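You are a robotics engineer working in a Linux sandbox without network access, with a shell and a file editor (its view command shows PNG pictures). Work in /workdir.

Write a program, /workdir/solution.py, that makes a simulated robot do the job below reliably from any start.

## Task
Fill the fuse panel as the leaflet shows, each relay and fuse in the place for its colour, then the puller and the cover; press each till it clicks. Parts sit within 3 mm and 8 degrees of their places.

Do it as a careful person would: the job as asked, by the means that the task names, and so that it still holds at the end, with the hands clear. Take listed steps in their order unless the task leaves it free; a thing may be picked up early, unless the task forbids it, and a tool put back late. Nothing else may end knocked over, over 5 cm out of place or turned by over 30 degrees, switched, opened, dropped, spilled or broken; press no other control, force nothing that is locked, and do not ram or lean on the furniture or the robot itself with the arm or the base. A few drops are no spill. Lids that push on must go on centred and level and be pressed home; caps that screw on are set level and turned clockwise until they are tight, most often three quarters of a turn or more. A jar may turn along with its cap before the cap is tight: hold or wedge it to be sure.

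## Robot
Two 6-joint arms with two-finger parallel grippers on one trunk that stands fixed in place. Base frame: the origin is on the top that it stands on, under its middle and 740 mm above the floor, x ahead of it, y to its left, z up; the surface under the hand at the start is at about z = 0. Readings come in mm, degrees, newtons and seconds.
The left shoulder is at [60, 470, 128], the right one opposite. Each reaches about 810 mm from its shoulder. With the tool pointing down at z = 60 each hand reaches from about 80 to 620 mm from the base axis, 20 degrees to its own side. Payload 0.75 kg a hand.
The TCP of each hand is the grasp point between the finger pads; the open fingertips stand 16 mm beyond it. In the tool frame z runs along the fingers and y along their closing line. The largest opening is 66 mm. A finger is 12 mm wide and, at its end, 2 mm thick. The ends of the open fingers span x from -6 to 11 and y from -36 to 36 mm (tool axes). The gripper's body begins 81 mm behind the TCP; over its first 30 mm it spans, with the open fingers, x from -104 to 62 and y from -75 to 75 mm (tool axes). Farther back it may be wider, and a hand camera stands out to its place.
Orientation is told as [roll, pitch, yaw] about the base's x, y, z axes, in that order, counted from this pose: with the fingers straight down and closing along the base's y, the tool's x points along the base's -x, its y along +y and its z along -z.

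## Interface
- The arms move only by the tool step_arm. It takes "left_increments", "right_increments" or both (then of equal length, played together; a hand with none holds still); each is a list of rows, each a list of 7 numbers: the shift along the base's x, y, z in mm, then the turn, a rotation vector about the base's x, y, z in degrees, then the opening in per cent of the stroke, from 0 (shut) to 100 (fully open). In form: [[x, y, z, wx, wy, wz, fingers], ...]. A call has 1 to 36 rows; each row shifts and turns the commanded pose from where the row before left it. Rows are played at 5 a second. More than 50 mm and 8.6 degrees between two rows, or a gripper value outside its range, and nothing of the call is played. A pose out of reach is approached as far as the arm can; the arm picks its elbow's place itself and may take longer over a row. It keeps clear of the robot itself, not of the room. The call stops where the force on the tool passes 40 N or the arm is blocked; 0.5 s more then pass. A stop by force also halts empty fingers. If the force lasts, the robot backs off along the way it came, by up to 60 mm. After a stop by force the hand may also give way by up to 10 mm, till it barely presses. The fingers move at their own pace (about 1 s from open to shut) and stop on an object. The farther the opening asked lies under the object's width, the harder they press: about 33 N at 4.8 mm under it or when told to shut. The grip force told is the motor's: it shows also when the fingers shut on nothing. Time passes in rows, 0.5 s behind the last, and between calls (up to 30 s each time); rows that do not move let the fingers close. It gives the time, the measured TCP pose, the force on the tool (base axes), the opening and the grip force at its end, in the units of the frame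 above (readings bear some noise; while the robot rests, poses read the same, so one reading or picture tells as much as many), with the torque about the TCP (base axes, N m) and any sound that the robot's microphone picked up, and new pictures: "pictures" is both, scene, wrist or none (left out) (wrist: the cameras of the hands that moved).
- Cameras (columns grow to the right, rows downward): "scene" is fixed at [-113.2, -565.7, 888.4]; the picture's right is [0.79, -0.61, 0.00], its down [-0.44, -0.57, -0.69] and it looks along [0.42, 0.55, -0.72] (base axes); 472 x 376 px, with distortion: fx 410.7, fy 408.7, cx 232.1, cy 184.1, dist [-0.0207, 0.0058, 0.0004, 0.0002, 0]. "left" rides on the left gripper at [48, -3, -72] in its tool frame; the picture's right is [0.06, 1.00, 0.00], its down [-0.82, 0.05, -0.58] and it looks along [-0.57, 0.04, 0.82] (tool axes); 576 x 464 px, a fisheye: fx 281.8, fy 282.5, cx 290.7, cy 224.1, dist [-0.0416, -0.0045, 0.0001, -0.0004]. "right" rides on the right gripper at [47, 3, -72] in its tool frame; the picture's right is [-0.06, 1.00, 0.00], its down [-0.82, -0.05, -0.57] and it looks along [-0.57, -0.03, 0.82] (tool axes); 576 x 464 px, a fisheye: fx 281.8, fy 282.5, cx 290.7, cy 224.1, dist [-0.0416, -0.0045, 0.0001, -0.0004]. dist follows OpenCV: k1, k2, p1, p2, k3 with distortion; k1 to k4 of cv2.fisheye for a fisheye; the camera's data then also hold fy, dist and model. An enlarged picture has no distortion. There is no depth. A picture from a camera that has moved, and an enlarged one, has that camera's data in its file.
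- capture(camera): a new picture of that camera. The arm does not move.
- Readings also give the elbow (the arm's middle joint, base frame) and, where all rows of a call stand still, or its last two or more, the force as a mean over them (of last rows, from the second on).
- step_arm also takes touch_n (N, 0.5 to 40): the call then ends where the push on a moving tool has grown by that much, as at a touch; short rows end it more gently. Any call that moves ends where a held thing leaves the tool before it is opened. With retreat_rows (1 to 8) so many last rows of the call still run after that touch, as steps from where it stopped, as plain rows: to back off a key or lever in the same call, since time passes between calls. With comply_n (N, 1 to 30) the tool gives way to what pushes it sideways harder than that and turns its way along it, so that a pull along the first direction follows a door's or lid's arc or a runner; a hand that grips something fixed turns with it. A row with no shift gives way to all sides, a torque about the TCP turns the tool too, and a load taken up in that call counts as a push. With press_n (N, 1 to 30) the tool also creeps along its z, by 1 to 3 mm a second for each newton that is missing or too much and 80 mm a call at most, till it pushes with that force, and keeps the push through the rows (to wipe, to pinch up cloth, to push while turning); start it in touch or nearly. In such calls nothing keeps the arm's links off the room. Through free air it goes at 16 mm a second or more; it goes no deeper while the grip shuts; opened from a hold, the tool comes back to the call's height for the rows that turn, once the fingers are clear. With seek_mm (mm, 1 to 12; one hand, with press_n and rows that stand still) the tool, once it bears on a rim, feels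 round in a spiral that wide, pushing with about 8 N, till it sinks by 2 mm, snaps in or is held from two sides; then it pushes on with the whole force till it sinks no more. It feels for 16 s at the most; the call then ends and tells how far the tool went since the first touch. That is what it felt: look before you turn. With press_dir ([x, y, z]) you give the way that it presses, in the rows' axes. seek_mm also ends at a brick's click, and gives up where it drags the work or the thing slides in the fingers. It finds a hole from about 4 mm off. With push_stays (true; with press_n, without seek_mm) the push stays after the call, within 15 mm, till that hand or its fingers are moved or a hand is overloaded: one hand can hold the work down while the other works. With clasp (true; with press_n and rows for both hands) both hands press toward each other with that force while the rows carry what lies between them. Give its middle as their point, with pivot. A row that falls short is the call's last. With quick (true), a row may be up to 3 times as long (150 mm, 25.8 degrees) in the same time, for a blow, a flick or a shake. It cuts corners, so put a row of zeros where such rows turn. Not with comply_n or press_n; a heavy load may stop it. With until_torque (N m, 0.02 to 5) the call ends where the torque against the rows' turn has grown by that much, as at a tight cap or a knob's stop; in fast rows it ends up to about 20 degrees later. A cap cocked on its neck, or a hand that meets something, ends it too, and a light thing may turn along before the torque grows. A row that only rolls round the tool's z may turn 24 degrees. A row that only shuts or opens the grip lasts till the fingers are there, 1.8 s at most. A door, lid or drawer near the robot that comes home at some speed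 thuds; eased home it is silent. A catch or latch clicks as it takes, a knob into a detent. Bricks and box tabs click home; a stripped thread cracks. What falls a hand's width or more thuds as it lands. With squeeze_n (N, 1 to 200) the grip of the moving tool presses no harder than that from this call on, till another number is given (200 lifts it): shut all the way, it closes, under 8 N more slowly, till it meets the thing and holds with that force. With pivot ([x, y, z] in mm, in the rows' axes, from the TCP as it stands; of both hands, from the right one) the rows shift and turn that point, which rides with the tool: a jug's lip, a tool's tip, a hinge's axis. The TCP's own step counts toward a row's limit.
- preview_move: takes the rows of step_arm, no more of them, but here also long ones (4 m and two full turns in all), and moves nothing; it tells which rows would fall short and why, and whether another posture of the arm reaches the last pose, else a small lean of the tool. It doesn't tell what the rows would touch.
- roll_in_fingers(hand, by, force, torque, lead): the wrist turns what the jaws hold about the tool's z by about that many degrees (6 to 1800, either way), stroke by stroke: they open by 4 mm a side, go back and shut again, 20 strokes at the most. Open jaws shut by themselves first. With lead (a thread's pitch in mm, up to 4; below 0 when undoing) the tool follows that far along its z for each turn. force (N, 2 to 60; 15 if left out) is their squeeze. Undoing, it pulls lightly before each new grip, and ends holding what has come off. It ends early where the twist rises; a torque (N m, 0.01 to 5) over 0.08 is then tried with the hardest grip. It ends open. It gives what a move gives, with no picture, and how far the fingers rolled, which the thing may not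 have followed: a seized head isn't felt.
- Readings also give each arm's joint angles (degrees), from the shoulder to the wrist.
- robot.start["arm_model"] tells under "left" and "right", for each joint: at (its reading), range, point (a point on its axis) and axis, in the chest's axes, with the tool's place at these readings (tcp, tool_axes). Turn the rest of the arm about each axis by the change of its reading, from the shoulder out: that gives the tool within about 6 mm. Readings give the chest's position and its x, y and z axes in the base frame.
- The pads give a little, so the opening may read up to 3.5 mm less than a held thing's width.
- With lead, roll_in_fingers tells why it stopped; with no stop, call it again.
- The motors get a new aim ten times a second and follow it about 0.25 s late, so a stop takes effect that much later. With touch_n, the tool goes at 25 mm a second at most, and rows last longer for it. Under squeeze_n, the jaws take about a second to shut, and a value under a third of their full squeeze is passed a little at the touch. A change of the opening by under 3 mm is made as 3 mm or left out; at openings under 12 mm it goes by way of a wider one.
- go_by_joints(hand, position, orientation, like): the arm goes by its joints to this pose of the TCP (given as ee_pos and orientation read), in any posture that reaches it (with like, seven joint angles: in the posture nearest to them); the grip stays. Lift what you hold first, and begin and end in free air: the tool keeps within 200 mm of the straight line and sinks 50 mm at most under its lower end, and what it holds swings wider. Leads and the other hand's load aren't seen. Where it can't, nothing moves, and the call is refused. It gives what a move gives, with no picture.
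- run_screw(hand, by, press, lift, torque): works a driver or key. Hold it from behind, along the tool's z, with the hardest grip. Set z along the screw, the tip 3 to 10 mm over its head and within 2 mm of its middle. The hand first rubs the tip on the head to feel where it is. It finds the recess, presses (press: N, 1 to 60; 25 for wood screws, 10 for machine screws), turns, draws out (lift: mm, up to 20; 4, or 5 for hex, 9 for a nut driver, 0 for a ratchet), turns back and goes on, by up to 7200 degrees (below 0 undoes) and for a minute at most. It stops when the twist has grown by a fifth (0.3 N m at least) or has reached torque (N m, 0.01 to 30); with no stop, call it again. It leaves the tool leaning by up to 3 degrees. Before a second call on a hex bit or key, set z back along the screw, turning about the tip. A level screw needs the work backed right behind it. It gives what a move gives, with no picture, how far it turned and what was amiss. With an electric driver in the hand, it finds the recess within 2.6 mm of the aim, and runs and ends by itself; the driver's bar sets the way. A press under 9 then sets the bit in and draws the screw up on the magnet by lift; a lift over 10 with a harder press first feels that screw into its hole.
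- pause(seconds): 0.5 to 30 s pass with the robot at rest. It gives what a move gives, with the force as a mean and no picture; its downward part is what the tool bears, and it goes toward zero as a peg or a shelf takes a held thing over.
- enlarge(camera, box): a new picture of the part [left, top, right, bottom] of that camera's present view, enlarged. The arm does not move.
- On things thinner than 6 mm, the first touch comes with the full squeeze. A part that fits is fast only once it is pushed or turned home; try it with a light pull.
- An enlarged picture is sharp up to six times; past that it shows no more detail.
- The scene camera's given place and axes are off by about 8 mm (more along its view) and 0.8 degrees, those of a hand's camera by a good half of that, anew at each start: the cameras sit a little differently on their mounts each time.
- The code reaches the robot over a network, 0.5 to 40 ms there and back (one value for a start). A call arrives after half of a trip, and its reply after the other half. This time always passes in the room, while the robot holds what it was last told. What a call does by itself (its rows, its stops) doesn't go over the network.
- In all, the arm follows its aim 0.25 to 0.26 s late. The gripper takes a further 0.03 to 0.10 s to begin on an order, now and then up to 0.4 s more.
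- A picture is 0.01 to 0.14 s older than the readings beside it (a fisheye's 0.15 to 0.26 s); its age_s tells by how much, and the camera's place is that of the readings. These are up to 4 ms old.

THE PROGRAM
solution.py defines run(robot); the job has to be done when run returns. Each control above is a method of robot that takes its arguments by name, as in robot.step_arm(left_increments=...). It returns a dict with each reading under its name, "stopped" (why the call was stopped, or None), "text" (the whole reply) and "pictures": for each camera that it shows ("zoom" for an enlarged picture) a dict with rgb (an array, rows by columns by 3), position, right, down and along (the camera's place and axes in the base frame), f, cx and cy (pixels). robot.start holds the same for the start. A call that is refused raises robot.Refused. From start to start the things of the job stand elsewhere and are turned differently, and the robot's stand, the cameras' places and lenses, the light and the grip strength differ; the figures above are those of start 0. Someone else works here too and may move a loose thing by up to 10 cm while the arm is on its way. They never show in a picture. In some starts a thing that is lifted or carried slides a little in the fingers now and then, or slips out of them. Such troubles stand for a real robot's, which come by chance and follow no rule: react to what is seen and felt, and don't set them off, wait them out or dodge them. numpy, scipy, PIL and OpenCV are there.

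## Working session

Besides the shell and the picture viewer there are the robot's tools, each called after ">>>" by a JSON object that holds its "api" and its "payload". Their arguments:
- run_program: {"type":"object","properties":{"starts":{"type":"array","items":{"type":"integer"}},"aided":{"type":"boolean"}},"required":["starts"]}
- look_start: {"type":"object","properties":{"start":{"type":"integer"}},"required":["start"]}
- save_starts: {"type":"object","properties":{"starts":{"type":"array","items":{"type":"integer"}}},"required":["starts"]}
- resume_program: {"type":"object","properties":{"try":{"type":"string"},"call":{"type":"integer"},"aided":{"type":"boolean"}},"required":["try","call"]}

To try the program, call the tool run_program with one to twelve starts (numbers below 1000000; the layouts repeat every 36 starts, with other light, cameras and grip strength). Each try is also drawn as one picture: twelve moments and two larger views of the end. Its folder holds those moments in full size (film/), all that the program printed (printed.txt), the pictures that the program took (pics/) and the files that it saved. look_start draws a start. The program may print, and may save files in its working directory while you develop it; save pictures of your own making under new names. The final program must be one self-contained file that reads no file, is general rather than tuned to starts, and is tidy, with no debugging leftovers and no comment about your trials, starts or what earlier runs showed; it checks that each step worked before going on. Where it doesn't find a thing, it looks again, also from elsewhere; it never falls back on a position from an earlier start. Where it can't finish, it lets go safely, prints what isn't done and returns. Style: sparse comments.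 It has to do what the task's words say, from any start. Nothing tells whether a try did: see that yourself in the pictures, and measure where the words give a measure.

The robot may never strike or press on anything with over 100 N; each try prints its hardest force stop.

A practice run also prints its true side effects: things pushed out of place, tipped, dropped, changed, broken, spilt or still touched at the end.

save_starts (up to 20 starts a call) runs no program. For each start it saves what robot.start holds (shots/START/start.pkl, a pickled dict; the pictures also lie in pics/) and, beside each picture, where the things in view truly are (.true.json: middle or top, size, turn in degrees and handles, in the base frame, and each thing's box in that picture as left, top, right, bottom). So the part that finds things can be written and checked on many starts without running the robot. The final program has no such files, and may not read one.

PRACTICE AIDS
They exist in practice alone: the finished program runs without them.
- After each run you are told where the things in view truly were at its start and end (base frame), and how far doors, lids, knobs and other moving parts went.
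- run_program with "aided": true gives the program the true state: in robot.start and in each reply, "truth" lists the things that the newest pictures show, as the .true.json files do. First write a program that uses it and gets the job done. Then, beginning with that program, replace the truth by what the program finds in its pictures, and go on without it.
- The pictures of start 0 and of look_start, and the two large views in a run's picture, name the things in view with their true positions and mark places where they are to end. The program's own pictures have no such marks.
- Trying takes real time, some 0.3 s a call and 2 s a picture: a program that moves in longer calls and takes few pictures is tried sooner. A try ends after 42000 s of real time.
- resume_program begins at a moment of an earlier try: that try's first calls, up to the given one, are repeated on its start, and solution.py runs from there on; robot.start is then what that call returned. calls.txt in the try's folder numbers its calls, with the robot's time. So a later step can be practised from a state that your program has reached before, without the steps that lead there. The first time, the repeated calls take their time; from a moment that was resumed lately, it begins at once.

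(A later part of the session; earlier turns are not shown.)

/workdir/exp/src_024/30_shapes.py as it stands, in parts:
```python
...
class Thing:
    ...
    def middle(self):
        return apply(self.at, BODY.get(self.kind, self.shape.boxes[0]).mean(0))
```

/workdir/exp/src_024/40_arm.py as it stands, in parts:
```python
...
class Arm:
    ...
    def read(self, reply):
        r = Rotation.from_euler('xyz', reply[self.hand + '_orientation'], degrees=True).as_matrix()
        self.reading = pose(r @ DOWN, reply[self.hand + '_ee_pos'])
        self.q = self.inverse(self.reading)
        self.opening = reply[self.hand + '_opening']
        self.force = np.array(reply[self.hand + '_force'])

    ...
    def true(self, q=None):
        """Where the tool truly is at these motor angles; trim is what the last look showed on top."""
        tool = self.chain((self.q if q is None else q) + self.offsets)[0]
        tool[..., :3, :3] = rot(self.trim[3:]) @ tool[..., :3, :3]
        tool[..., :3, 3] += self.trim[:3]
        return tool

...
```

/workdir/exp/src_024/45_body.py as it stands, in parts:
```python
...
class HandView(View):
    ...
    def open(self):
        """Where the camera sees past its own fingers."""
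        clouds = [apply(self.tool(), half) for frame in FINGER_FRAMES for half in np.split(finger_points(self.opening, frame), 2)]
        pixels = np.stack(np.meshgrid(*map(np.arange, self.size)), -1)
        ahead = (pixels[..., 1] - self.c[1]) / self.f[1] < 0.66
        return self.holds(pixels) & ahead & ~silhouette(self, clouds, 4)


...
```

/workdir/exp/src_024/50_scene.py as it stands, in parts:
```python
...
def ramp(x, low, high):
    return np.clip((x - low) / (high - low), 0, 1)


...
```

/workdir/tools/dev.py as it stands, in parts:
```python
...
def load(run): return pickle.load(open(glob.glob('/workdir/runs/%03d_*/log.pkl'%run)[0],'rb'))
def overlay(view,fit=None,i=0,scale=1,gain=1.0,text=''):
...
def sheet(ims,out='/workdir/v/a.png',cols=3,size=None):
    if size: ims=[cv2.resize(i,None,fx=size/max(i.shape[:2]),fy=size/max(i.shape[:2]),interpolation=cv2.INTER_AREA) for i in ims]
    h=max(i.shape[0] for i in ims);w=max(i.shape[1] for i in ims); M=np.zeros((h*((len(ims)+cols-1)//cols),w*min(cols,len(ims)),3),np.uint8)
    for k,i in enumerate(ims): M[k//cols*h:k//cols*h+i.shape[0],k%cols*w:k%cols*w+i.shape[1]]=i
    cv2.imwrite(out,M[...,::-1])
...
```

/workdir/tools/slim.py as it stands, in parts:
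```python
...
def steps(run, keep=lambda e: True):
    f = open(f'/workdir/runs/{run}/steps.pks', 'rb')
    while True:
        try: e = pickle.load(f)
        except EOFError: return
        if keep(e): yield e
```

```bash
cd /workdir && cat src/20_fit.py; cat tools/dev.py; cat exp/b1.py
```

```text
# ---------------------------------------------------------------- pictures and shape fitting

class View:
    """A picture with its lens, and the pose at which the camera is believed to have stood."""

    def __init__(self, picture, at=None, gain=1.0):
        self.rgb = picture['rgb']
        self.f = np.array([picture['f'], picture.get('fy', picture['f'])], float)
        self.c = np.array([picture['cx'], picture['cy']], float) - 0.5
        self.k = picture['dist'] if picture.get('model') == 'fisheye' else None
        u, _, vt = np.linalg.svd(np.c_[picture['right'], picture['down'], picture['along']])
        self.told = pose(u @ vt, picture['position'])
        self.at = self.told if at is None else at
        self.size = np.array(self.rgb.shape[1::-1])
        self.smooth = cv2.GaussianBlur((self.rgb * gain).astype(np.float32), (0, 0), 0.7)

    def tones(self):
        """Hue, saturation and value, with light and glare evened out by the look of the bench nearby."""
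        small = cv2.resize(self.smooth, None, fx=1 / 6, fy=1 / 6, interpolation=cv2.INTER_AREA)
        hue, sat, value = hsv(small)
        wood = ((hue > 24) & (hue < 55) & (sat > 0.32) & (sat < 0.58) & (value > 0.3))[..., None].astype(np.float32)
        sums = cv2.GaussianBlur(np.concatenate([small * wood, wood], -1), (0, 0), self.f[0] / 48)
        gain = (BENCH * (sums[..., 3:] + 0.02) / (sums[..., :3] + 0.02 * BENCH)).astype(np.float32)
        return hsv(self.smooth * cv2.resize(gain, tuple(self.size)))

    def bend(self, angle):
        a2, k = angle * angle, self.k
        return 1 + a2 * (k[0] + a2 * (k[1] + a2 * (k[2] + a2 * k[3])))

    def project(self, points):
        v = apply(inv(self.at), points)
        if self.k is None:
            return v[..., :2] / np.maximum(v[..., 2:], 1e-3) * self.f + self.c
        r = np.hypot(v[..., 0], v[..., 1]) + 1e-9
        angle = np.minimum(np.arctan2(r, v[..., 2]), 1.5)
        return v[..., :2] * (angle * self.bend(angle) / r)[..., None] * self.f + self.c

    def rays(self, pixels):
        m = (np.asarray(pixels, float) - self.c) / self.f
        if self.k is None:
            v = unit(np.concatenate([m, np.ones_like(m[..., :1])], -1))
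        else:
            angle = r = np.hypot(m[..., 0], m[..., 1]) + 1e-9
            for _ in range(5):
                angle = r / self.bend(angle)
            v = np.concatenate([m * (np.sin(angle) / r)[..., None], np.cos(angle)[..., None]], -1)
        return v @ self.at[:3, :3].T

    def ground(self, pixels, z=0.0):
        v = self.rays(pixels)
        return self.at[:3, 3] + v * (z - self.at[2, 3]) / np.minimum(v[..., 2:], -1e-3)

    def holds(self, pixels, margin=3):
        ok = ((pixels >= margin) & (pixels <= self.size - 1 - margin)).all(-1)
        if self.k is not None:
            ok &= np.linalg.norm(pixels - self.c, axis=-1) < self.size[0] / 2 - 8 - margin
        return ok

    def sample(self, image, pixels):
        grid = pixels.reshape(len(pixels), -1, 2).astype(np.float32)
        values = cv2.remap(image, grid, None, cv2.INTER_LINEAR, borderMode=cv2.BORDER_REPLICATE)
        return values.reshape(pixels.shape[:-1] + image.shape[2:])


def box(x, y, z):
    """Lower and upper corner; each span is (from, to), or a width about zero."""
    return np.array([(-s / 2, s / 2) if np.isscalar(s) else sorted(s) for s in (x, y, z)], float).T


def corners(b):
    return np.array(list(itertools.product(*b.T)))


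def box_planes(b):
    return np.r_[np.c_[-np.eye(3), b[0]], np.c_[np.eye(3), -b[1]]]


def placed(t, solids):
    """Convex solids are arrays of planes (normal, offset), negative inside."""
    back = inv(t)
    return [planes @ back for planes in solids]


def hidden(points, eye, solids):
    out = np.zeros(len(points), bool)
    for planes in solids:
        start = points @ planes[:, :3].T + planes[:, 3]
        slope = planes[:, :3] @ eye + planes[:, 3] - start
        at = -start / np.where(np.abs(slope) < 1e-9, 1e-9, slope)
        enter = np.where(slope < 0, at, 0).max(1)
        out |= np.maximum(enter, 0) < np.minimum(np.where(slope < 0, 1, at).min(1), 1)
    return out


class Shape:
    """Boxes, and points along those edges that show in pictures."""

    def __init__(self):
        self.boxes, self.solids, self.points = [], [], np.zeros((0, 15))

    def line(self, a, b, n1, n2, step, radius=0.0, weight=1.0, bright=0):
        """An edge between faces n1 and n2; bright tells whether face n1 is the lighter side."""
        a, b = np.asarray(a, float), np.asarray(b, float)
        length = np.linalg.norm(b - a)
        n = max(1, round(length / step))
        end = min(0.3, (radius + 0.4) / length)
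        s = end + (1 - 2 * end) * (np.arange(n) + 0.5) / n
        rest = np.r_[(b - a) / length, n1, n2, radius, weight, bright]
        self.points = np.r_[self.points, np.c_[a + s[:, None] * (b - a), np.tile(rest, (n, 1))]]

    def add(self, b, step=0.0, radius=0.0, weight=1.0, bright=0, rim=None, sides=True, foot=True):
        """A box; with a step also its edges: the upper rim, the upright sides, the foot."""
        self.boxes.append(b)
        self.solids.append(box_planes(b + [[0.1 + 0.3 * radius], [-0.1 - 0.3 * radius]]))
        if not step:
            return
        for (i, j, k), si, sj in itertools.product(((2, 0, 1), (2, 1, 0), (0, 1, 2)), (0, 1), (0, 1)):
            if (i == 0 and not sides) or (i == 2 and si == 0 and not foot) or (i == 2 and si == 1 and rim is False):
                continue
            ends = b.copy()
            ends[:, i], ends[:, j] = b[si, i], b[sj, j]
            n1, n2 = np.eye(3)[i] * (2 * si - 1), np.eye(3)[j] * (2 * sj - 1)
            self.line(*ends, n1, n2, step, radius, weight, bright if i == 2 and si else 0)

    def mark(self, x, y, z, step, weight=1.0, bright=1):
        """A rectangle printed on a face that looks along z."""
        ring = np.array([[x[0], y[0], z], [x[1], y[0], z], [x[1], y[1], z], [x[0], y[1], z]])
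        for a, b in zip(ring, np.roll(ring, -1, 0)):
            self.line(a, b, EZ, unit(unit(np.cross(b - a, EZ)) * 0.01 + EZ), step, 0, weight, bright)

    def join(self, other, offset, weight):
        """Takes in another shape, with fewer of its edge points and none at or under its foot."""
        points = other.points[other.points[:, 2] > 1][::3].copy()
        points[:, :3] += offset
        points[:, 13] *= weight
        self.points, self.solids = np.r_[self.points, points], self.solids + placed(shift(*offset), other.solids)

    def outline(self, eye):
        """The edge points that face the eye, their directions, outward sides, weights and row numbers."""
        p, t, n1, n2, (radius, weight, bright) = *np.split(self.points[:, :12], 4, 1), self.points[:, 12:].T
        sight = unit(eye - p)
        f1, f2 = (sight * n1).sum(1), (sight * n2).sum(1)
        crease = np.minimum(f1, f2) > 0.08
        out = unit(np.cross(t, sight))
        away = np.where(crease[:, None], n2 - n1, n1 + n2)
        out *= np.sign((out * away).sum(1))[:, None]
        p = p + radius[:, None] * (np.where(crease[:, None], unit(n1 + n2), out) - n1 - n2)
        weight = weight * np.where(crease & (radius > 0), 0.5, 1)
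        keep = (np.maximum(f1, f2) > 0.08) & (np.abs((sight * t).sum(1)) < 0.97)
        keep = np.flatnonzero(keep)
        keep = keep[~hidden(p[keep], eye, self.solids)]
        return p[keep], t[keep], out[keep], weight[keep], (bright * (f1 > 0.08))[keep], keep


def edge_profiles(shape, at, view, screens, reach):
    """For each visible edge point: edge strength across it, and how a twist of the shape moves it (px)."""
    eye = view.at[:3, 3]
    p, t, out, weight, bright, index = shape.outline(apply(inv(at), eye))
    world = apply(at, p)
    u = view.project(world)
    keep = view.holds(u) & ~hidden(world, eye, screens)
    p, t, out, weight, bright, index, world, u = (a[keep] for a in (p, t, out, weight, bright, index, world, u))
    if len(p) < 4:
        return None
    slope = np.stack([view.project(world + 0.05 * at[:3, i]) - u for i in range(3)], -1) / 0.05
    along = unit(np.einsum('nij,nj->ni', slope, t))
    normal = along[:, ::-1] * [1, -1]
    normal *= np.sign(np.einsum('ni,nij,nj->n', normal, slope, out))[:, None]
    pull = np.einsum('ni,nij->nj', normal, slope)
    offsets = np.arange(-2 * reach - 2, 2 * reach + 2.1) / 2
    line = u[:, None] + offsets[None, :, None] * normal[:, None]
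    colour = sum(view.sample(view.smooth, line + s * along[:, None]) for s in (-2, -1, 0, 1, 2)) / 5
    step = (colour[:, :-4] - colour[:, 4:]) / (cv2.blur(colour, (25, 1))[:, 2:-2] + 25)
    strength = np.linalg.norm(step, axis=-1) * np.where(bright[:, None] * step.sum(-1) < 0, 0.1, 1)
    strength *= view.holds(line[:, 2:-2], 1)
    return dict(strength=strength, jac=np.c_[pull, np.cross(p, pull)], weight=weight, u=u, normal=normal,
                index=index)


def ridges(strength, floor):
    """Sub-pixel offsets of the local maxima, and how much each counts as an edge."""
    a, b, c = strength[:, :-2], strength[:, 1:-1], strength[:, 2:]
    peak = (b > a) & (b >= c) & (b > floor)
    offset = np.arange(b.shape[1]) - (b.shape[1] - 1) / 2 + np.clip((c - a) / (4 * b - 2 * a - 2 * c + 1e-9), -.5, .5)
    return offset / 2, np.where(peak, b / (b + 4 * floor), 0)


def search(strength, jac, weight, cov, offset, floor, rng):
    """The twist that lays most points on edges, by sampling from cov and narrowing down."""
    worth = ridges(strength, floor)[1].astype(np.float32)
    middle, rows = (worth.shape[1] - 1) / 2, np.arange(len(worth))[None] * (worth.shape[1] + 2)
    info, mean = np.linalg.inv(cov), -offset
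    for count in (3000, 1200, 800, 600, 600):
        width = np.clip(0.25 * np.median(np.sqrt(np.einsum('ni,ij,nj->n', jac, cov, jac))), 0.8, 4)
        soft = np.zeros_like(worth)
        for s in range(-int(4 * width), int(4 * width) + 1):
            moved = np.roll(np.pad(worth, ((0, 0), (20, 20))), s, 1)[:, 20:-20]
            soft = np.maximum(soft, moved * np.float32(np.exp(-(s / 2 / width) ** 2 / 2)))
        soft = np.pad(soft, ((0, 0), (1, 1))).ravel()
        d = mean + rng.standard_normal((count, 6)) @ np.linalg.cholesky(cov).T
        cols = np.clip(np.rint(2 * d @ jac.T + middle).astype(int), -1, worth.shape[1]) + 1
        score = soft[rows + cols] @ weight / weight.sum()
        score -= 0.002 * np.einsum('ni,ij,nj->n', d + offset, info, d + offset)
        best = d[np.argsort(-score)[:25]]
        mean = best[:5].mean(0)
        cov = 0.8 * (best - mean).T @ (best - mean) / len(best) + 0.05 * cov
    return mean


class Fit:
    """Moves a shape from a guess, uncertain by cov in its own frame, onto the edges in the views."""

    def __init__(self, shape, guess, cov, views, screens=(), floor=0.04, searches=2):
        rng = np.random.default_rng(0)
        self.at, self.share, self.count, self.support, self.score, self.cov = guess, 0.0, 0, -np.inf, 0.0, cov
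        info, self.swell = block_diag(np.linalg.inv(cov), 0.04 ** -2), 0.0
        for stage in range(searches + 4):
            offset = twist(inv(guess) @ self.at)
            reach = 5
            if stage < searches:
                scale = 1 if stage == 0 else 0.12
                seen = self.profiles(shape, views, screens, 1)
                if seen is None:
                    return
                sway = np.sqrt(np.einsum('ni,ij,nj->n', seen['jac'], cov * scale, seen['jac']))
                reach = int(np.clip(2.5 * np.percentile(sway, 80), 6, 70))
            seen = self.profiles(shape, views, screens, reach)
            if seen is None:
                return
            if stage < searches:
                few = [seen[key][::1 + len(seen['u']) // 400] for key in ('strength', 'jac', 'weight')]
                d = search(*few, cov * scale, offset * (stage == 0), floor, rng)
            else:
                d = self.refine(seen, floor, info, offset, (2.5, 2, 1.5) if stage == searches else (1.2, 0.9, 0.7))
            self.at = self.at @ from_twist(d)

    def refine(self, seen, floor, info, offset, widths):
        """The twist onto the nearest edges; a seventh unknown lets the whole outline seem a little wider or slimmer."""
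        where, worth = ridges(seen['strength'], floor)
        weight, per_mm = seen['weight'], np.linalg.norm(seen['jac'][:, :3], axis=1)
        jac, offset = np.c_[seen['jac'], per_mm], np.r_[offset, 0]
        d, rows = np.r_[np.zeros(6), self.swell], np.arange(len(jac))
        for width in widths:
            gap = where - (jac @ d)[:, None]
            pick = np.argmax(worth * np.exp(-(gap / (1.5 * width)) ** 2 / 2), 1)
            miss, found = gap[rows, pick], worth[rows, pick]
            w = weight * found / (1 + (miss / width) ** 2) ** 2 / (1 + (0.1 * per_mm) ** 2)
            normal = jac.T * w @ jac + info
            d = d + np.linalg.solve(normal, jac.T @ (w * miss) - info @ (offset + d))
        good = (np.abs(miss) < np.maximum(1.2, 0.22 * per_mm)) & (found > 0)
        self.share, self.count = weight[good].sum() / weight.sum(), int(good.sum())
        self.score = (weight * found * np.exp(-miss ** 2 / 2)).sum() / weight.sum()
        self.support, self.swell = (self.score - 0.2) * weight.sum(), d[6]
        self.cov, self.seen = np.linalg.inv(normal)[:6, :6], dict(seen, good=good)
        return d[:6]

    def profiles(self, shape, views, screens, reach):
        parts = [edge_profiles(shape, self.at, view, screens, reach) for view in views]
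        parts = [dict(p, view=np.full(len(p['u']), i)) for i, p in enumerate(parts) if p]
        return {key: np.concatenate([p[key] for p in parts]) for key in parts[0]} if parts else None


import glob, pickle, sys, time
for _f in sorted(glob.glob('/workdir/src/[0-9]*.py')): exec(compile(open(_f).read(),_f,'exec'))
np.set_printoptions(precision=2,suppress=True,linewidth=170)
def load(run): return pickle.load(open(glob.glob('/workdir/runs/%03d_*/log.pkl'%run)[0],'rb'))
def overlay(view,fit=None,i=0,scale=1,gain=1.0,text=''):
    im=np.clip(255*(view.rgb/255.)**(1/gain),0,255).astype(np.uint8); im=cv2.resize(im,None,fx=scale,fy=scale,interpolation=cv2.INTER_CUBIC)
    for f in (fit if isinstance(fit,(list,tuple)) else [fit]):
        if f is not None and hasattr(f,'seen'):
            s=f.seen
            for u,g,v in zip(s['u'],s['good'],s['view']):
                if v==i: cv2.circle(im,tuple(np.rint(((u+.5)*scale-.5)*16).astype(int)),14,(0,255,0) if g else (255,0,255),-1,cv2.LINE_AA,4)
    cv2.putText(im,text,(3,14),0,.5,(255,255,0),1,cv2.LINE_AA)
    return im
def sheet(ims,out='/workdir/v/a.png',cols=3,size=None):
    if size: ims=[cv2.resize(i,None,fx=size/max(i.shape[:2]),fy=size/max(i.shape[:2]),interpolation=cv2.INTER_AREA) for i in ims]
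    h=max(i.shape[0] for i in ims);w=max(i.shape[1] for i in ims); M=np.zeros((h*((len(ims)+cols-1)//cols),w*min(cols,len(ims)),3),np.uint8)
    for k,i in enumerate(ims): M[k//cols*h:k//cols*h+i.shape[0],k%cols*w:k%cols*w+i.shape[1]]=i
    cv2.imwrite(out,M[...,::-1])
exec(open('/workdir/tools/calib.py').read())
def pks(run):
    out=[]; f=open(glob.glob(f'/workdir/runs/{run}*/log.pks')[0],'rb')
    while True:
        try: out.append(pickle.load(f))
        except Exception: return out
exec(open('/workdir/tools/replay.py').read())
S={e['n']:e for e in steps('024_start9',lambda e:e['name']=='update' and e['n'] in (44,50,53))}
P=inv(S[44]['scene'].panel.at)
def ray(n,u): v=S[n]['args'][0]; return apply(P,v.at[:3,3]),P[:3,:3]@v.rays(np.array(u)/.8)
def tri(R):
    A=sum(np.eye(3)-np.outer(d,d) for o,d in R); return np.linalg.solve(A,sum((np.eye(3)-np.outer(d,d))@o for o,d in R))
print(tri([ray(44,(299,99)),ray(50,(293,110)),ray(53,(123,152))]),tri([ray(44,(296,431)),ray(50,(278,359)),ray(53,(347,277))]))
for n,pts in ((44,[(283,318),(302,322),(325,310),(290,265),(300,150)]),(50,[(287,312)]),(53,[(262,250),(270,222)])):
    v=S[n]['args'][0]
    for u in pts:
        c,r=(np.array(u)/.8).astype(int); print(n,u,v.rgb[r,c],[round(float(a[r,c]),2) for a in v.tones])
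```

```bash
cd /workdir && cat src/10_math.py src/40_arm.py src/45_body.py; cat tools/slim.py tools/trace.py tools/rec.py
```

```text
"""Fills the fuse panel: relays, fuses, puller, cover.

One hand lifts a part off the bench, the other takes it over by its top and plugs it in. All places
come from the hand cameras, by fitting the known shapes to the edges in their pictures.
Units: mm, radians, N. A pose is a 4 x 4 matrix; a twist is (shift, rotation vector).
"""
import contextlib
import functools
import itertools

import cv2
import numpy as np
from scipy.linalg import block_diag
from scipy.spatial import ConvexHull
from scipy.spatial.transform import Rotation

HANDS = ('left', 'right')
DEG = np.pi / 180
EX, EY, EZ = np.eye(3)


class Trouble(Exception):
    """A step did not work out and may be tried again."""


class Unfinished(Exception):
    """The job cannot be finished."""


# ---------------------------------------------------------------- poses

def unit(v):
    v = np.asarray(v, float)
    return v / (np.linalg.norm(v, axis=-1, keepdims=True) + 1e-12)


def cross_matrix(v):
    return np.array([[0, -v[2], v[1]], [v[2], 0, -v[0]], [-v[1], v[0], 0]])


def rot(w):
    angle = np.sqrt(np.dot(w, w))
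    if angle < 1e-12:
        return np.eye(3)
    k = cross_matrix(np.asarray(w) / angle)
    return np.eye(3) + np.sin(angle) * k + (1 - np.cos(angle)) * k @ k


def rotvec(r):
    v = np.array([r[2, 1] - r[1, 2], r[0, 2] - r[2, 0], r[1, 0] - r[0, 1]]) / 2
    sin, cos = np.sqrt(v @ v), (np.trace(r) - 1) / 2
    if cos < -0.99:
        return Rotation.from_matrix(r).as_rotvec()
    return v * np.arctan2(sin, cos) / sin if sin > 1e-12 else v


def pose(r=None, p=(0, 0, 0)):
    t = np.eye(4)
    t[:3, 3] = p
    if r is not None:
        t[:3, :3] = r
    return t


def shift(x=0.0, y=0.0, z=0.0):
    return pose(p=(x, y, z))


def turn(axis, degrees):
    return pose(rot(np.asarray(axis) * degrees * DEG))


def inv(t):
    return pose(t[:3, :3].T, -t[:3, :3].T @ t[:3, 3])


def apply(t, points):
    return np.asarray(points, float) @ t[:3, :3].T + t[:3, 3]


def from_twist(d):
    return pose(rot(d[3:]), d[:3])


def twist(t):
    return np.r_[t[:3, 3], rotvec(t[:3, :3])]


def adjoint(t):
    """Carries a twist from the frame t into its parent."""
    r = t[:3, :3]
    return np.block([[r, cross_matrix(t[:3, 3]) @ r], [np.zeros((3, 3)), r]])


def axes(z, x):
    """The rotation with this z and an x as near as may be to the given one."""
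    z = unit(z)
    x = unit(x - z * np.dot(x, z))
    return np.c_[x, np.cross(z, x), z]


def spread(mm, degrees):
    return np.diag(np.r_[np.broadcast_to(mm, 3), np.broadcast_to(degrees, 3) * DEG] ** 2)


def lean(direction, target=EZ):
    return np.arccos(np.clip(np.dot(direction, target), -1, 1)) / DEG




# ---------------------------------------------------------------- arms

DOWN = np.diag([-1.0, 1.0, -1.0])
LIMITS = np.array([[-170, -85, 22, -150, 18, -171], [170, 78, 162, 150, 122, 171]]) * DEG
FRICTION = np.array([0.27, 0.55, 0.45, 0.1, 0.12, 0.33]) * DEG  # by how much a joint trails its aim
STIFFNESS = np.array([43, 265, 227, 10.4, 37, 10.4]) * 1000  # N mm a radian
FULL_OPENING = 66.0


def about(axis, angles):
    """Rotations about a base axis (0, 1, 2), for an array of angles."""
    r = np.zeros(np.shape(angles) + (3, 3))
    i, j = (axis + 1) % 3, (axis + 2) % 3
    r[..., axis, axis] = 1
    r[..., i, i] = r[..., j, j] = np.cos(angles)
    r[..., j, i] = np.sin(angles)
    r[..., i, j] = -r[..., j, i]
    return r


def ease(n):
    return (1 - np.cos(np.pi * np.arange(1, n + 1) / n)) / 2


def sides_of(change):
    return np.sign(change) * (np.abs(change) > 0.1 * DEG)


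class Arm:
    """Joint angles q are the motors'; the links truly stand at q + offsets."""

    def __init__(self, start, hand):
        model = start['arm_model'][hand]
        points = np.array(model['point'] + [model['tcp']]) + start['chest position']
        self.hand, self.shoulder = hand, points[1]
        self.links = np.linalg.norm(points[[3, 5, 7]] - points[[1, 3, 5]], axis=1)
        self.offsets, self.trim = np.zeros(6), np.zeros(6)
        self.slack = np.array([-FRICTION, FRICTION])
        self.read(start)
        self.aim, self.grip = self.q + self.sag(self.q), FULL_OPENING
        self.gain = bench_gain(start['pictures'][hand]['rgb'])
        self.lens = View(start['pictures'][hand])
        self.mount = inv(self.reading) @ self.lens.told

    def read(self, reply):
        r = Rotation.from_euler('xyz', reply[self.hand + '_orientation'], degrees=True).as_matrix()
        self.reading = pose(r @ DOWN, reply[self.hand + '_ee_pos'])
        self.q = self.inverse(self.reading)
        self.opening = reply[self.hand + '_opening']
        self.force = np.array(reply[self.hand + '_force'])

    def chain(self, q):
        """Tool poses, and a point and the axis of each joint."""
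        q = np.asarray(q)
        r, p, points, spins = np.eye(3), self.shoulder + np.zeros(q.shape[:-1] + (3,)), [], []
        for i, (axis, length) in enumerate(zip((2, 1, 1, 2, 1, 2), (0, self.links[0], self.links[1], 0, 0, self.links[2]))):
            r = r @ about(axis, q[..., i])
            points.append(p)
            spins.append(r[..., axis])
            p = p + length * r[..., 2]
        tool = np.zeros(q.shape[:-1] + (4, 4))
        tool[..., :3, :3], tool[..., :3, 3], tool[..., 3, 3] = r, p, 1
        return tool, np.stack(points, -2), np.stack(spins, -2)

    def inverse(self, tool):
        """Joint angles with the elbow up; out of reach, the arm comes out stretched."""
        upper, fore, hand = self.links
        x, y, z = np.moveaxis(tool[..., :3, 3] - hand * tool[..., :3, 2] - self.shoulder, -1, 0)
        bend = np.arccos(np.clip((x * x + y * y + z * z - upper ** 2 - fore ** 2) / (2 * upper * fore), -1, 1))
        lift = np.arctan2(np.hypot(x, y), z) - np.arctan2(fore * np.sin(bend), upper + fore * np.cos(bend))
        swing = np.arctan2(y, x)
        m = about(1, -lift - bend) @ about(2, -swing) @ tool[..., :3, :3]
        return np.stack([swing, lift, bend, np.arctan2(m[..., 1, 2], m[..., 0, 2]),
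                         np.arccos(np.clip(m[..., 2, 2], -1, 1)), np.arctan2(m[..., 2, 1], -m[..., 2, 0])], -1)

    def jacobian(self, q):
        tool, points, spins = self.chain(q)
        return np.c_[np.cross(spins, tool[:3, 3] - points), spins].T

    def sag(self, q):
        """How far the aim has to lead each joint to bear the arm's weight."""
        tool, points, spins = self.chain(q)
        masses = ((0.5, points[2], 2), (0.7, points[4], 3), (1.0, apply(tool, [-20, 0, -100]), 6))
        torque = sum(m * np.cross(spins, p - points)[:, 2] * (np.arange(6) < n) for m, p, n in masses)
        return torque * [0, 1.15, 0.9, 6, 4, 6] * DEG / 1000

    def true(self, q=None):
        """Where the tool truly is at these motor angles; trim is what the last look showed on top."""
        tool = self.chain((self.q if q is None else q) + self.offsets)[0]
        tool[..., :3, :3] = rot(self.trim[3:]) @ tool[..., :3, :3]
        tool[..., :3, 3] += self.trim[:3]
        return tool

    def correct(self, q=None, tool=None):
        """Takes in that the tool truly stood at this pose; without one, forgets the last correction."""
        self.trim = np.zeros(6)
        if tool is not None:
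            model = self.true(q)
            self.trim = np.r_[tool[:3, 3] - model[:3, 3], rotvec(tool[:3, :3] @ model[:3, :3].T)]

    def solve(self, tool):
        tool = np.array(tool)
        tool[..., :3, :3] = rot(-self.trim[3:]) @ tool[..., :3, :3]
        tool[..., :3, 3] -= self.trim[:3]
        return self.inverse(tool) - self.offsets

    def room_at(self, q):
        """Degrees to the nearest joint limit, or to where the elbow would stand out into the room."""
        back = -self.links[0] * np.sin(q[..., 1])
        outwards = -back * np.sin(q[..., 0]) * np.sign(self.shoulder[1])
        elbow = np.minimum(95 - outwards, 165 - back) / 5
        return np.minimum(np.minimum(q - LIMITS[0], LIMITS[1] - q).min(-1) / DEG, elbow)

    def room(self, tool):
        return self.room_at(self.solve(tool))

    def swing(self, q, start=None):
        """A path on which all joints turn evenly."""
        start = self.q if start is None else start
        tools = self.chain(np.linspace(start, q, 9))[0]
        way = np.linalg.norm(np.diff(tools[:, :3, 3], axis=0), axis=1).sum()
        n = int(max(way / 26, np.abs(q - start).max() / DEG / 4.5)) + 2
        return start + (q - start) * ease(n)[:, None]

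    def line(self, tool, step=20.0, start=None):
        """A straight path of the tool."""
        start = self.true(start)
        way, spin = tool[:3, 3] - start[:3, 3], rotvec(tool[:3, :3] @ start[:3, :3].T)
        n = int(max(np.linalg.norm(way) / step, np.linalg.norm(spin) / DEG / 4)) + 1
        return self.solve([pose(rot(s * spin) @ start[:3, :3], start[:3, 3] + s * way) for s in ease(n)])

    def lead(self, q, sides):
        """The aim that brings the joints to q against sag, and against friction when they come from these sides."""
        return q + self.sag(q) + self.slack.mean(0) + sides * (self.slack[1] - self.slack[0]) / 2

    def rows(self, aims):
        rows, at = [], self.chain(self.aim)[0]
        for aim in aims:
            for n in itertools.count(1):
                tools = [at, *self.chain(np.linspace(self.aim, aim, n + 1)[1:])[0]]
                steps = [np.r_[b[:3, 3] - a[:3, 3], rotvec(b[:3, :3] @ a[:3, :3].T) / DEG] for a, b in zip(tools, tools[1:])]
                if (np.linalg.norm(np.reshape(steps, (n, 2, 3)), axis=2) < [49, 8.4]).all():
                    break
            rows += [[*map(float, step), 100 * self.grip / FULL_OPENING] for step in steps]
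            self.aim, at = aim, tools[-1]
        return rows

    def learn(self, sides):
        """Takes in how far the joints, having moved freely, stayed behind their aim."""
        miss = np.clip(self.aim - self.lead(self.q, sides), -DEG, DEG) * np.abs(sides)
        self.slack += miss * np.where(sides * [[-1], [1]] > 0, 0.5, 0.15)
        half = np.clip((self.slack[1] - self.slack[0]) / 2, FRICTION - 0.2 * DEG, FRICTION + 0.3 * DEG)
        edge = np.where(sides > 0, self.slack[1] - half, np.where(sides < 0, self.slack[0] + half, self.slack.mean(0)))
        edge = np.clip(edge, -1.5 * DEG, 1.5 * DEG)
        self.slack = np.array([edge - half, edge + half])


RUN_UP = np.array([0.5, 0.6, 0.6, 0.8, 0.8, 1.0]) * DEG


class HandView(View):
    def __init__(self, picture, arm):
        super().__init__(picture, arm.true() @ arm.mount, arm.gain)
        self.arm, self.q, self.opening = arm, arm.q, arm.opening

    def tool(self):
        return self.at @ inv(self.arm.mount)

    def fingers(self):
        return placed(self.tool(), finger_solids(self.opening))

    def open(self):
        """Where the camera sees past its own fingers."""
        clouds = [apply(self.tool(), half) for frame in FINGER_FRAMES for half in np.split(finger_points(self.opening, frame), 2)]
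        pixels = np.stack(np.meshgrid(*map(np.arange, self.size)), -1)
        ahead = (pixels[..., 1] - self.c[1]) / self.f[1] < 0.66
        return self.holds(pixels) & ahead & ~silhouette(self, clouds, 4)


class Body:
    """The robot's controls, in terms of joint paths and views."""

    def __init__(self, robot):
        self.robot, self.reply, self.still = robot, robot.start, True
        self.arms, self.heard = [Arm(robot.start, hand) for hand in HANDS], []

    def take(self, reply, still=False):
        self.reply = reply
        for arm in self.arms:
            arm.read(reply)
        self.still = still
        self.heard += [str(reply['heard'])] if reply.get('heard') else []
        return reply

    def glide(self, arm, q, sides=None):
        """A short move by the joints, which ends more exactly than rows do; gives the reason if stopped."""
        aim = arm.lead(q, sides_of(q - arm.q) if sides is None else sides)
        tool = arm.chain(aim)[0]
        orientation = Rotation.from_matrix(tool[:3, :3] @ DOWN).as_euler('xyz', degrees=True)
        try:
            reply = self.robot.go_by_joints(hand=arm.hand, position=tool[:3, 3].tolist(), orientation=orientation.tolist(),
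                                            like=self.reply[arm.hand + '_joint angles'])
            arm.aim = aim
        except self.robot.Refused:
            reply = self.robot.step_arm(**{arm.hand + '_increments': arm.rows([aim, aim])})
        return self.take(reply)['stopped']

    def play(self, paths, rest=0, **options):
        """Moves arms along their joint paths; gives the reason if that was cut short."""
        aims = {}
        for arm, path in paths.items():
            steps = np.diff([arm.q, *path], axis=0)
            sides = np.sign(steps) * np.abs(sides_of(np.abs(steps).sum(0)))
            aims[arm] = [arm.lead(q, s) for q, s in zip(path, sides)]
        return self.send(aims, rest, **options)

    def send(self, aims, rest=0, **options):
        rows = {arm: arm.rows(aims[arm]) for arm in aims}
        count = max(map(len, rows.values())) + rest
        for arm in aims:
            rows[arm] += [[0] * 6 + [100 * arm.grip / FULL_OPENING]] * (count - len(rows[arm]))
        for i in range(0, count, 36):
            moves = {arm.hand + '_increments': r[i:i + 36] for arm, r in rows.items()}
            reply = self.take(self.robot.step_arm(**moves, **options), rest > 0)
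            reason = reply['stopped'] or next((key for key in reply if 'reach' in key), None)
            if not reason and i + 36 >= count and max(np.abs(arm.aim - arm.q).max() for arm in aims) > 12 * DEG:
                reason = 'did not get there'
            if reason:
                for arm in aims:
                    arm.aim = arm.q
                    self.glide(arm, arm.q)
                return reason
        return None

    def line_up(self, arm, tool, goal, within, tries=4):
        """Brings the tool exactly to a pose, each joint coming from the side that the stroke to the goal goes on with."""
        q = arm.solve(tool)
        stroke = arm.solve(goal) - q
        sides = np.where(np.abs(stroke) > 0.1 * DEG, np.sign(stroke), np.where(q > arm.q, 1, -1))
        run_up = np.abs(stroke) * 8 / np.linalg.norm(goal[:3, 3] - tool[:3, 3])
        for _ in range(tries):
            stopped = self.play({arm: [q - sides * np.maximum(run_up, RUN_UP)]}) or self.glide(arm, q, sides)
            miss = twist(inv(tool @ shift(z=25)) @ arm.true() @ shift(z=25))
            if stopped or np.linalg.norm(miss[:3]) > 8:
                raise Trouble(f'something is in the way of the {arm.hand} hand')
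            arm.learn(sides)
            if np.linalg.norm(miss * [1, 1, 0.5, 25, 25, 25]) < within:
                break
        return miss

    def push(self, arm, q, force):
        """Leans the aim down from q by what the joints give under this force."""
        return self.send({arm: [arm.lead(q, 0) - force * arm.jacobian(q)[2] / STIFFNESS]}, rest=1)

    def grip(self, arm, opening, **options):
        arm.grip = opening
        self.take(self.robot.step_arm(**{arm.hand + '_increments': [[0] * 6 + [100 * opening / FULL_OPENING]]}, **options), True)

    def look(self, arm, points=None):
        """A view from the hand's camera; with points, an enlarged one that shows them."""
        if not self.still:
            self.take(self.robot.pause(seconds=0.5), True)
        if points is None:
            return HandView(self.robot.capture(camera=arm.hand)['pictures'][arm.hand], arm)
        arm.lens.at = arm.true() @ arm.mount
        pixels = arm.lens.project(points)
        low, high = pixels.min(0), pixels.max(0)
        half = np.clip((high - low).max() / 2, 48, 230)
        middle = np.clip((low + high) / 2, half, arm.lens.size - half)
        frame = [int(round(v)) for v in np.r_[middle - half, middle + half]]
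        return HandView(self.robot.enlarge(camera=arm.hand, box=frame)['pictures']['zoom'], arm)
Scene.__getstate__ = lambda s: dict(s.__dict__, ground=s.ground.astype(np.uint16), outside=s.outside.z.astype(np.uint8))
def _sets(s, d): s.__dict__.update(d); s.ground = s.ground.astype(np.float32); s.outside = Relief([], s.outside.astype(np.float32))
Scene.__setstate__ = _sets
View.__getstate__ = lambda s: {k: v for k, v in s.__dict__.items() if k not in ('smooth', 'tones', 'open')}
def _setv(s, d):
    s.__dict__.update(d); s.smooth = cv2.GaussianBlur((s.rgb * (s.arm.gain if 'gain' in getattr(d.get('arm'), '__dict__', {}) else 1.0)).astype(np.float32), (0, 0), 0.7)
View.__setstate__ = _setv
Thing.__getstate__ = lambda s: {k: v for k, v in s.__dict__.items() if k != 'shape'}
def _sett(s, d): s.__dict__.update(d); s.shape = SHAPES[s.kind]
Thing.__setstate__ = _sett
def steps(run, keep=lambda e: True):
    f = open(f'/workdir/runs/{run}/steps.pks', 'rb')
    while True:
        try: e = pickle.load(f)
        except EOFError: return
        if keep(e): yield e


# ---- development tracing
np.set_printoptions(precision=1, suppress=True, linewidth=200)
_T = dict(robot=None, k=0, f=None, fits=[])
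def tw(t): return twist(t) * [1, 1, 1, 1 / DEG, 1 / DEG, 1 / DEG]
def log(*a):
    print('[%d]' % _T['robot'].n, *a, file=_T['f'], flush=True)
def _snap(view, fits, name):
    im = cv2.cvtColor(view.rgb, cv2.COLOR_RGB2BGR).copy()
    for f in fits:
        if hasattr(f, 'seen'):
            for u, g in zip(f.seen['u'], f.seen['good']): cv2.circle(im, tuple(np.rint(u * 16).astype(int)), 12, (0, 255, 0) if g else (255, 0, 255), -1, cv2.LINE_AA, 4)
    cv2.putText(im, '%d %s' % (_T['robot'].n, name), (4, 18), 0, .6, (0, 255, 255), 1, cv2.LINE_AA)
    cv2.imwrite('t%04d_%s.jpg' % (_T['robot'].n, name.split()[0]), im)
_fit_init = Fit.__init__
def _fit(self, shape, guess, cov, views, *a, **k):
    _fit_init(self, shape, guess, cov, views, *a, **k)
    import sys
    who = sys._getframe(1).f_code.co_name
    if who in ('fit_cover', 'behold', 'look_in_hand', 'hand_over', 'sight', 'examine', 'pullers', 'check_seat') and len(views) == 1 and _T['f'] and sys._getframe(2).f_code.co_name != 'find_cover':
        log('    fit', who, views[0].arm.hand, '%.2f n%d' % (self.share, self.count), tw(inv(guess) @ self.at)); _snap(views[0], [self], '%s %.2f' % (who, self.share))
        _pickle.dump(dict(n=_T['robot'].n, who=who, kind=next((k for k, v in SHAPES.items() if v is shape), 'panel'), guess=guess, cov=cov, at=self.at, share=self.share, cam=views[0].at, screens=a[0] if a else ()), _T['g']); _T['g'].flush()
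Fit.__init__ = _fit
def _wrap(cls, name, before=None, after=None):
    f = getattr(cls, name)
    def g(self, *a, **k):
        if before: before(self, *a, **k)
        try: r = f(self, *a, **k)
        except Trouble as e:
            if name in ('bring', 'locate'): log('TROUBLE', e)
            raise
        if after: after(self, r, *a, **k)
        return r
    setattr(cls, name, g)
_rec = Fitter.recover
def _recover(self):
    _T['k'] += 1
    if _T['k'] > _T.get('limit', 14): raise SystemError('too many troubles')
    _rec(self)
Fitter.recover = _recover
def _things(L): return ' '.join('%s%s%s%.2f' % (t.colour, '' if t.sure else '?', t.middle().round().astype(int).tolist(), t.merit) for t in L)
def _save(self, *a, **k):
    lens = [a.lens for a in self.arms]
    _pickle.dump(dict(scene=self.scene, arms=self.arms, sights=self.sights, surveys=self.surveys, reply={k: v for k, v in self.body.reply.items() if k != 'pictures'}, n=_T['robot'].n), open('state%02d.pkl' % len(self.scene.seated), 'wb'))
Scene.__getstate__ = lambda s: dict(s.__dict__, ground=s.ground.astype(np.uint16), outside=s.outside.z.astype(np.uint8))
def _sets(s, d): s.__dict__.update(d); s.ground = s.ground.astype(np.float32); s.outside = Relief([], s.outside.astype(np.float32))
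Scene.__setstate__ = _sets
_wrap(Fitter, 'install', lambda s, *a: log('INSTALL', len(s.scene.seated), a, 't=%.0f real=%.0f wait=%.0f' % (s.body.reply['clock'], _time.time() - _T['robot'].t0, _T['robot'].spent)))
_wrap(Fitter, 'bring'); _wrap(Fitter, 'locate')
_wrap(Explorer, 'survey', None, lambda s, r: log('survey', len(s.sights), tw(s.scene.panel.at), [a.offsets / DEG for a in s.arms], 'carriers', [c.at[:2, 3] for c in s.scene.carriers], 'cover', s.scene.cover and tw(s.scene.cover.at), _things(s.scene.loose)))
_wrap(Explorer, 'examine', lambda s, t: log('  examine', _things([t])))
def _upd(s, r, close, wide):
    L = [t for t in s.loose if t.fresh or not t.sure and t.merit == 0.3]; log('    seen', _things(L))
    _snap(close, [Fit(t.shape, t.at, spread(.01, .01), [close], searches=0) for t in L], 'close')
_wrap(Scene, 'update', None, _upd)
_wrap(Fitter, 'pick', lambda s, t, h, g, o: log('  pick', _things([t]), h.arm.hand, 'axis', h.axis(), 'open+%.0f' % (o - h.width()), 'tilt %.0f skew %.0f' % (lean((t.at @ g)[:3, 2], -EZ), np.linalg.norm(tw(h.at @ g)[3:]))))
_wrap(Fitter, 'hand_over', lambda s, p, t: log('  hand over at', p[:3, 3]))
_wrap(Fitter, 'set_down', lambda s, t: log('  set down', t[:3, 3]))
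def _plug(s, seat, d): _T['seat'] = seat; _T['hold'] = s.hold; log('  plug in', s.hold.arm.hand, 'axis', s.hold.axis(), 'depth %.1f' % (HEIGHT[s.hold.kind] - apply(inv(s.hold.at), TIP)[2]), 'yaw %.0f' % lean((seat @ inv(s.hold.at))[:3, 0], -EX))
_wrap(Fitter, 'plug_in', _plug, lambda s, r, *a: log('  plugged', r))
_wrap(Fitter, 'press_home', lambda s, *a: log('  press home'))
_wrap(Fitter, 'recover', lambda s: log('  recover'))
_wrap(Body, 'push', None, lambda s, r, arm, q, F: log('    push', F, tw(inv(_T['seat']) @ _T['hold'].pose()), arm.force, s.heard, r or ''))
_wrap(Body, 'line_up', None, lambda s, r, *a, **k: log('    line_up', r[:3]))
_wrap(Body, 'grip', None, lambda s, r, arm, o, **k: log('    grip', arm.hand, '%.1f' % o, arm.opening, s.reply[arm.hand + '_grip_force'], arm.force) if o == 0 else None)
_wrap(Body, 'send', None, lambda s, r, *a, **k: r and log('    STOPPED', r))
_st = stripe_turn
def stripe_turn(*a):
    r = _st(*a); log('    stripe', r[0], '%.2f' % r[1]); return r
_run = run
def run(robot):
    _T['robot'] = robot = Recorder(robot); _T['f'] = open('trace.txt', 'w'); _T['g'] = open('fits.pks', 'wb')
    try: _run(robot)
    finally: log('END real=%.0f' % (_time.time() - robot.t0))


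# ---- development recorder
import pickle as _pickle, time as _time
class Recorder:
    def __init__(s, robot):
        s._r, s.start, s.Refused, s.log, s.t0 = robot, robot.start, robot.Refused, [], _time.time()
        s.f = open('log.pks', 'wb'); _pickle.dump(dict(name='start', reply=s.start), s.f); s.n = 0; s.tag = None; s.spent = 0
    def __getattr__(s, name):
        if name.startswith('_'): raise AttributeError(name)
        def call(**kw):
            t = _time.time(); r = getattr(s._r, name)(**kw); s.n += 1; s.spent += _time.time() - t
            _pickle.dump(dict(name=name, kw=kw, reply=r, tag=s.tag, n=s.n), s.f); s.f.flush(); s.tag = None
            return r
        return call
```

```bash
cd /workdir && cat > exp/c0.py <<'EOF'
exec(open('/workdir/tools/replay.py').read())
S=steps('024_start9',lambda e:e['name'] in('update','map'))
for e in S: print(e['name'],e['n'],[ (str(t),t.middle().round(),round(t.merit,2),t.sure) for t in e['scene'].loose if t.kind=='cube'])
U=[e for e in S if e['name']=='update']
sheet([overlay(e['args'][0],gain=1.3,text=str(e['n'])) for e in U if e['n'] in (44,50,53)],'/workdir/v/a.jpg',3,520)
EOF
python3 exp/c0.py 2>&1 | cut -c1-250
```

```text
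map 32 []
update 37 [('black cube', array([ 182., -266.,   20.]), np.float64(0.89), False), ('black cube', array([ 304., -100.,   20.]), np.float64(0.42), False), ('grey cube', array([159., -34.,  20.]), np.float64(0.94), False), ('grey cube', array([ 181., -2
update 44 [('black cube', array([ 304., -100.,   20.]), np.float64(0.42), False), ('grey cube', array([159., -34.,  20.]), np.float64(0.94), False), ('black cube', array([ 180., -266.,   14.]), np.float64(0.91), False)]
update 47 [('black cube', array([ 304., -100.,   20.]), np.float64(0.21), False), ('grey cube', array([159., -34.,  20.]), np.float64(0.94), False), ('black cube', array([ 180., -266.,   14.]), np.float64(0.91), False)]
update 50 [('black cube', array([ 304., -100.,   20.]), np.float64(0.21), False), ('grey cube', array([159., -34.,  20.]), np.float64(0.94), False)]
update 53 [('black cube', array([ 304., -100.,   20.]), np.float64(0.11), False), ('grey cube', array([159., -34.,  20.]), np.float64(0.94), False)]
update 56 [('grey cube', array([159., -34.,  20.]), np.float64(0.94), False), ('black cube', array([ 133., -191.,   20.]), 0.3, False)]
update 100 [('grey cube', array([159., -34.,  20.]), np.float64(0.94), False)]
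map 158 []
map 176 []
Traceback (most recent call last):
  File "/workdir/exp/c0.py", line 5, in <module>
    sheet([overlay(e['args'][0],gain=1.3,text=str(e['n'])) for e in U if e['n'] in (44,50,53)],'/workdir/v/a.jpg',3,520)
    ~~~~~^^^^^^^^^^^^^^^^^^^^^^^^^^^^^^^^^^^^^^^^^^^^^^^^^^^^^^^^^^^^^^^^^^^^^^^^^^^^^^^^^^^^^^^^^^^^^^^^^^^^^^^^^^^^^^^
  File "<string>", line 16, in sheet
ValueError: max() iterable argument is empty
```

```bash
cd /workdir && cat > exp/c0.py <<'EOF'
exec(open('/workdir/tools/replay.py').read())
U=list(steps('024_start9',lambda e:e['name']=='update' and e['n'] in (44,50,53)))
ims=[overlay(e['args'][0],gain=1.3,text=str(e['n'])) for e in U]
def brass(view):
    hue,sat,value=view.tones
    return ramp(np.abs(hue-41),9,6)*ramp(sat,0.57,0.62)*ramp(value,0.3,0.4)
ims+=[np.repeat((brass(e['args'][0])*255).astype(np.uint8)[...,None],3,-1) for e in U]
sheet(ims,'/workdir/v/a.jpg',3,480)
EOF
python3 exp/c0.py 2>&1 | cut -c1-250
```

```text
(no output)
```

View /workdir/v/a.jpg

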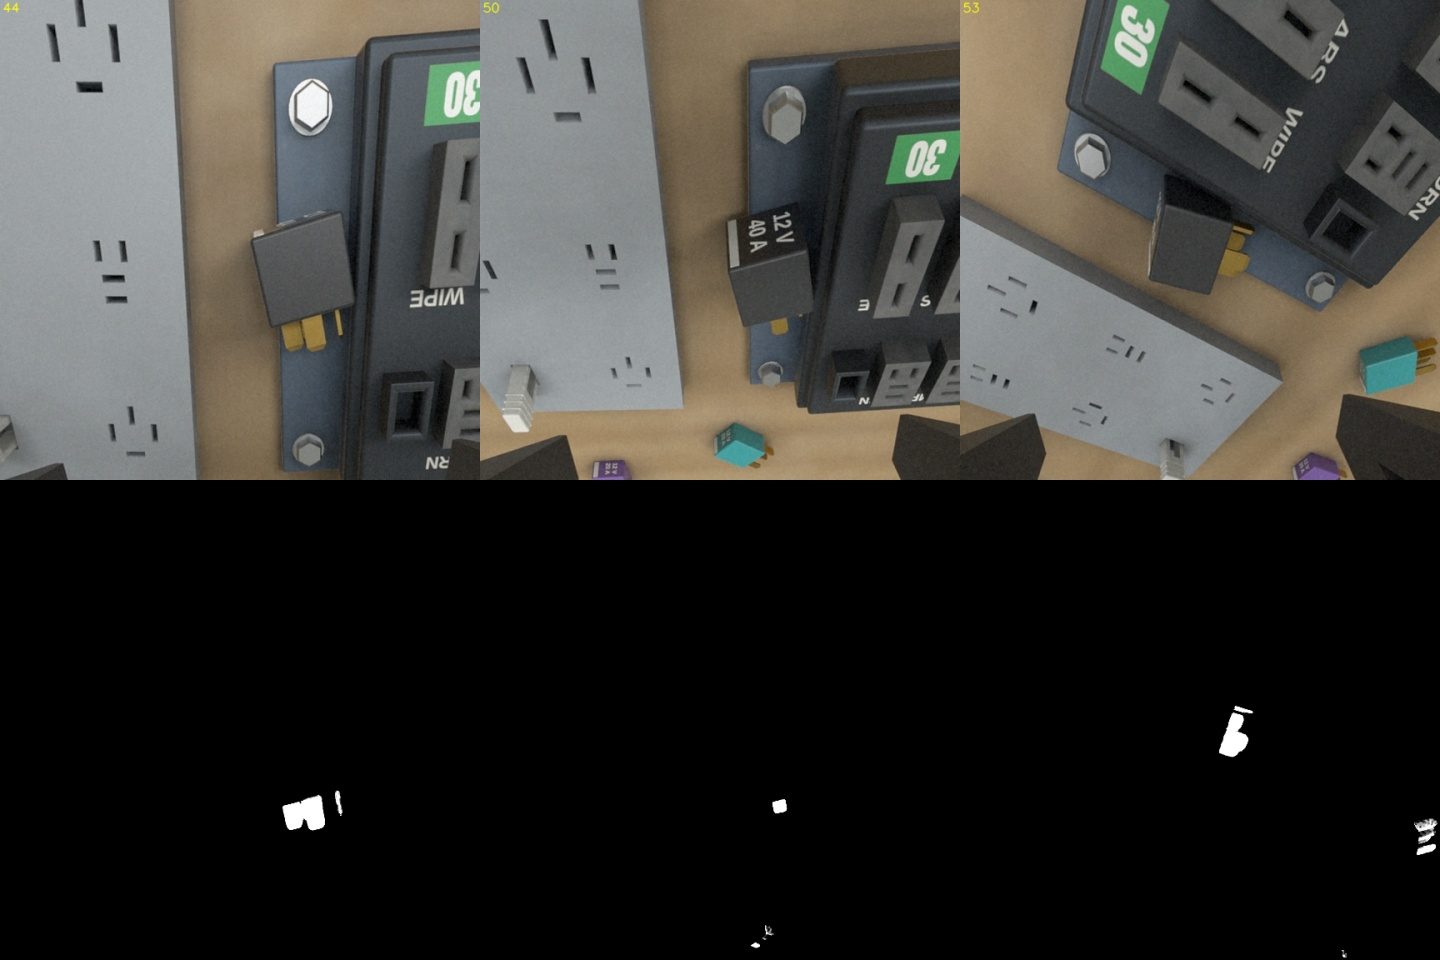

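```bash
cd /workdir && ls shots | tr '\n' ' '; python3 - <<'EOF'
import json,glob,numpy as np
for s in range(20):
    T={}
    for f in glob.glob(f'shots/{s}/pics/*.true.json'):
        j=json.load(open(f))
        L=j if isinstance(j,list) else j.get('things',j)
        for t in L: T[json.dumps({k:v for k,v in t.items() if k!='box'},sort_keys=True)]=t
    if s==0: print(list(T.values())[:2])
    break
EOF
```

```text
0 1 10 11 12 13 14 15 16 17 18 19 2 3 4 5 6 7 8 9 [{'name': 'cube relay', 'centre': [358.0, -73.0, 14.0], 'size': [28.0, 28.0, 38.0], 'yaw': -9.0, 'tilt': 90, 'foot_top_z': [0.0, 28.0], 'box': [8, 68, 43, 116]}, {'name': 'cube relay', 'centre': [184.0, 73.0, 14.0], 'size': [28.0, 28.0, 38.0], 'yaw': -81.0, 'tilt': 90, 'foot_top_z': [0.0, 28.0]}]
```

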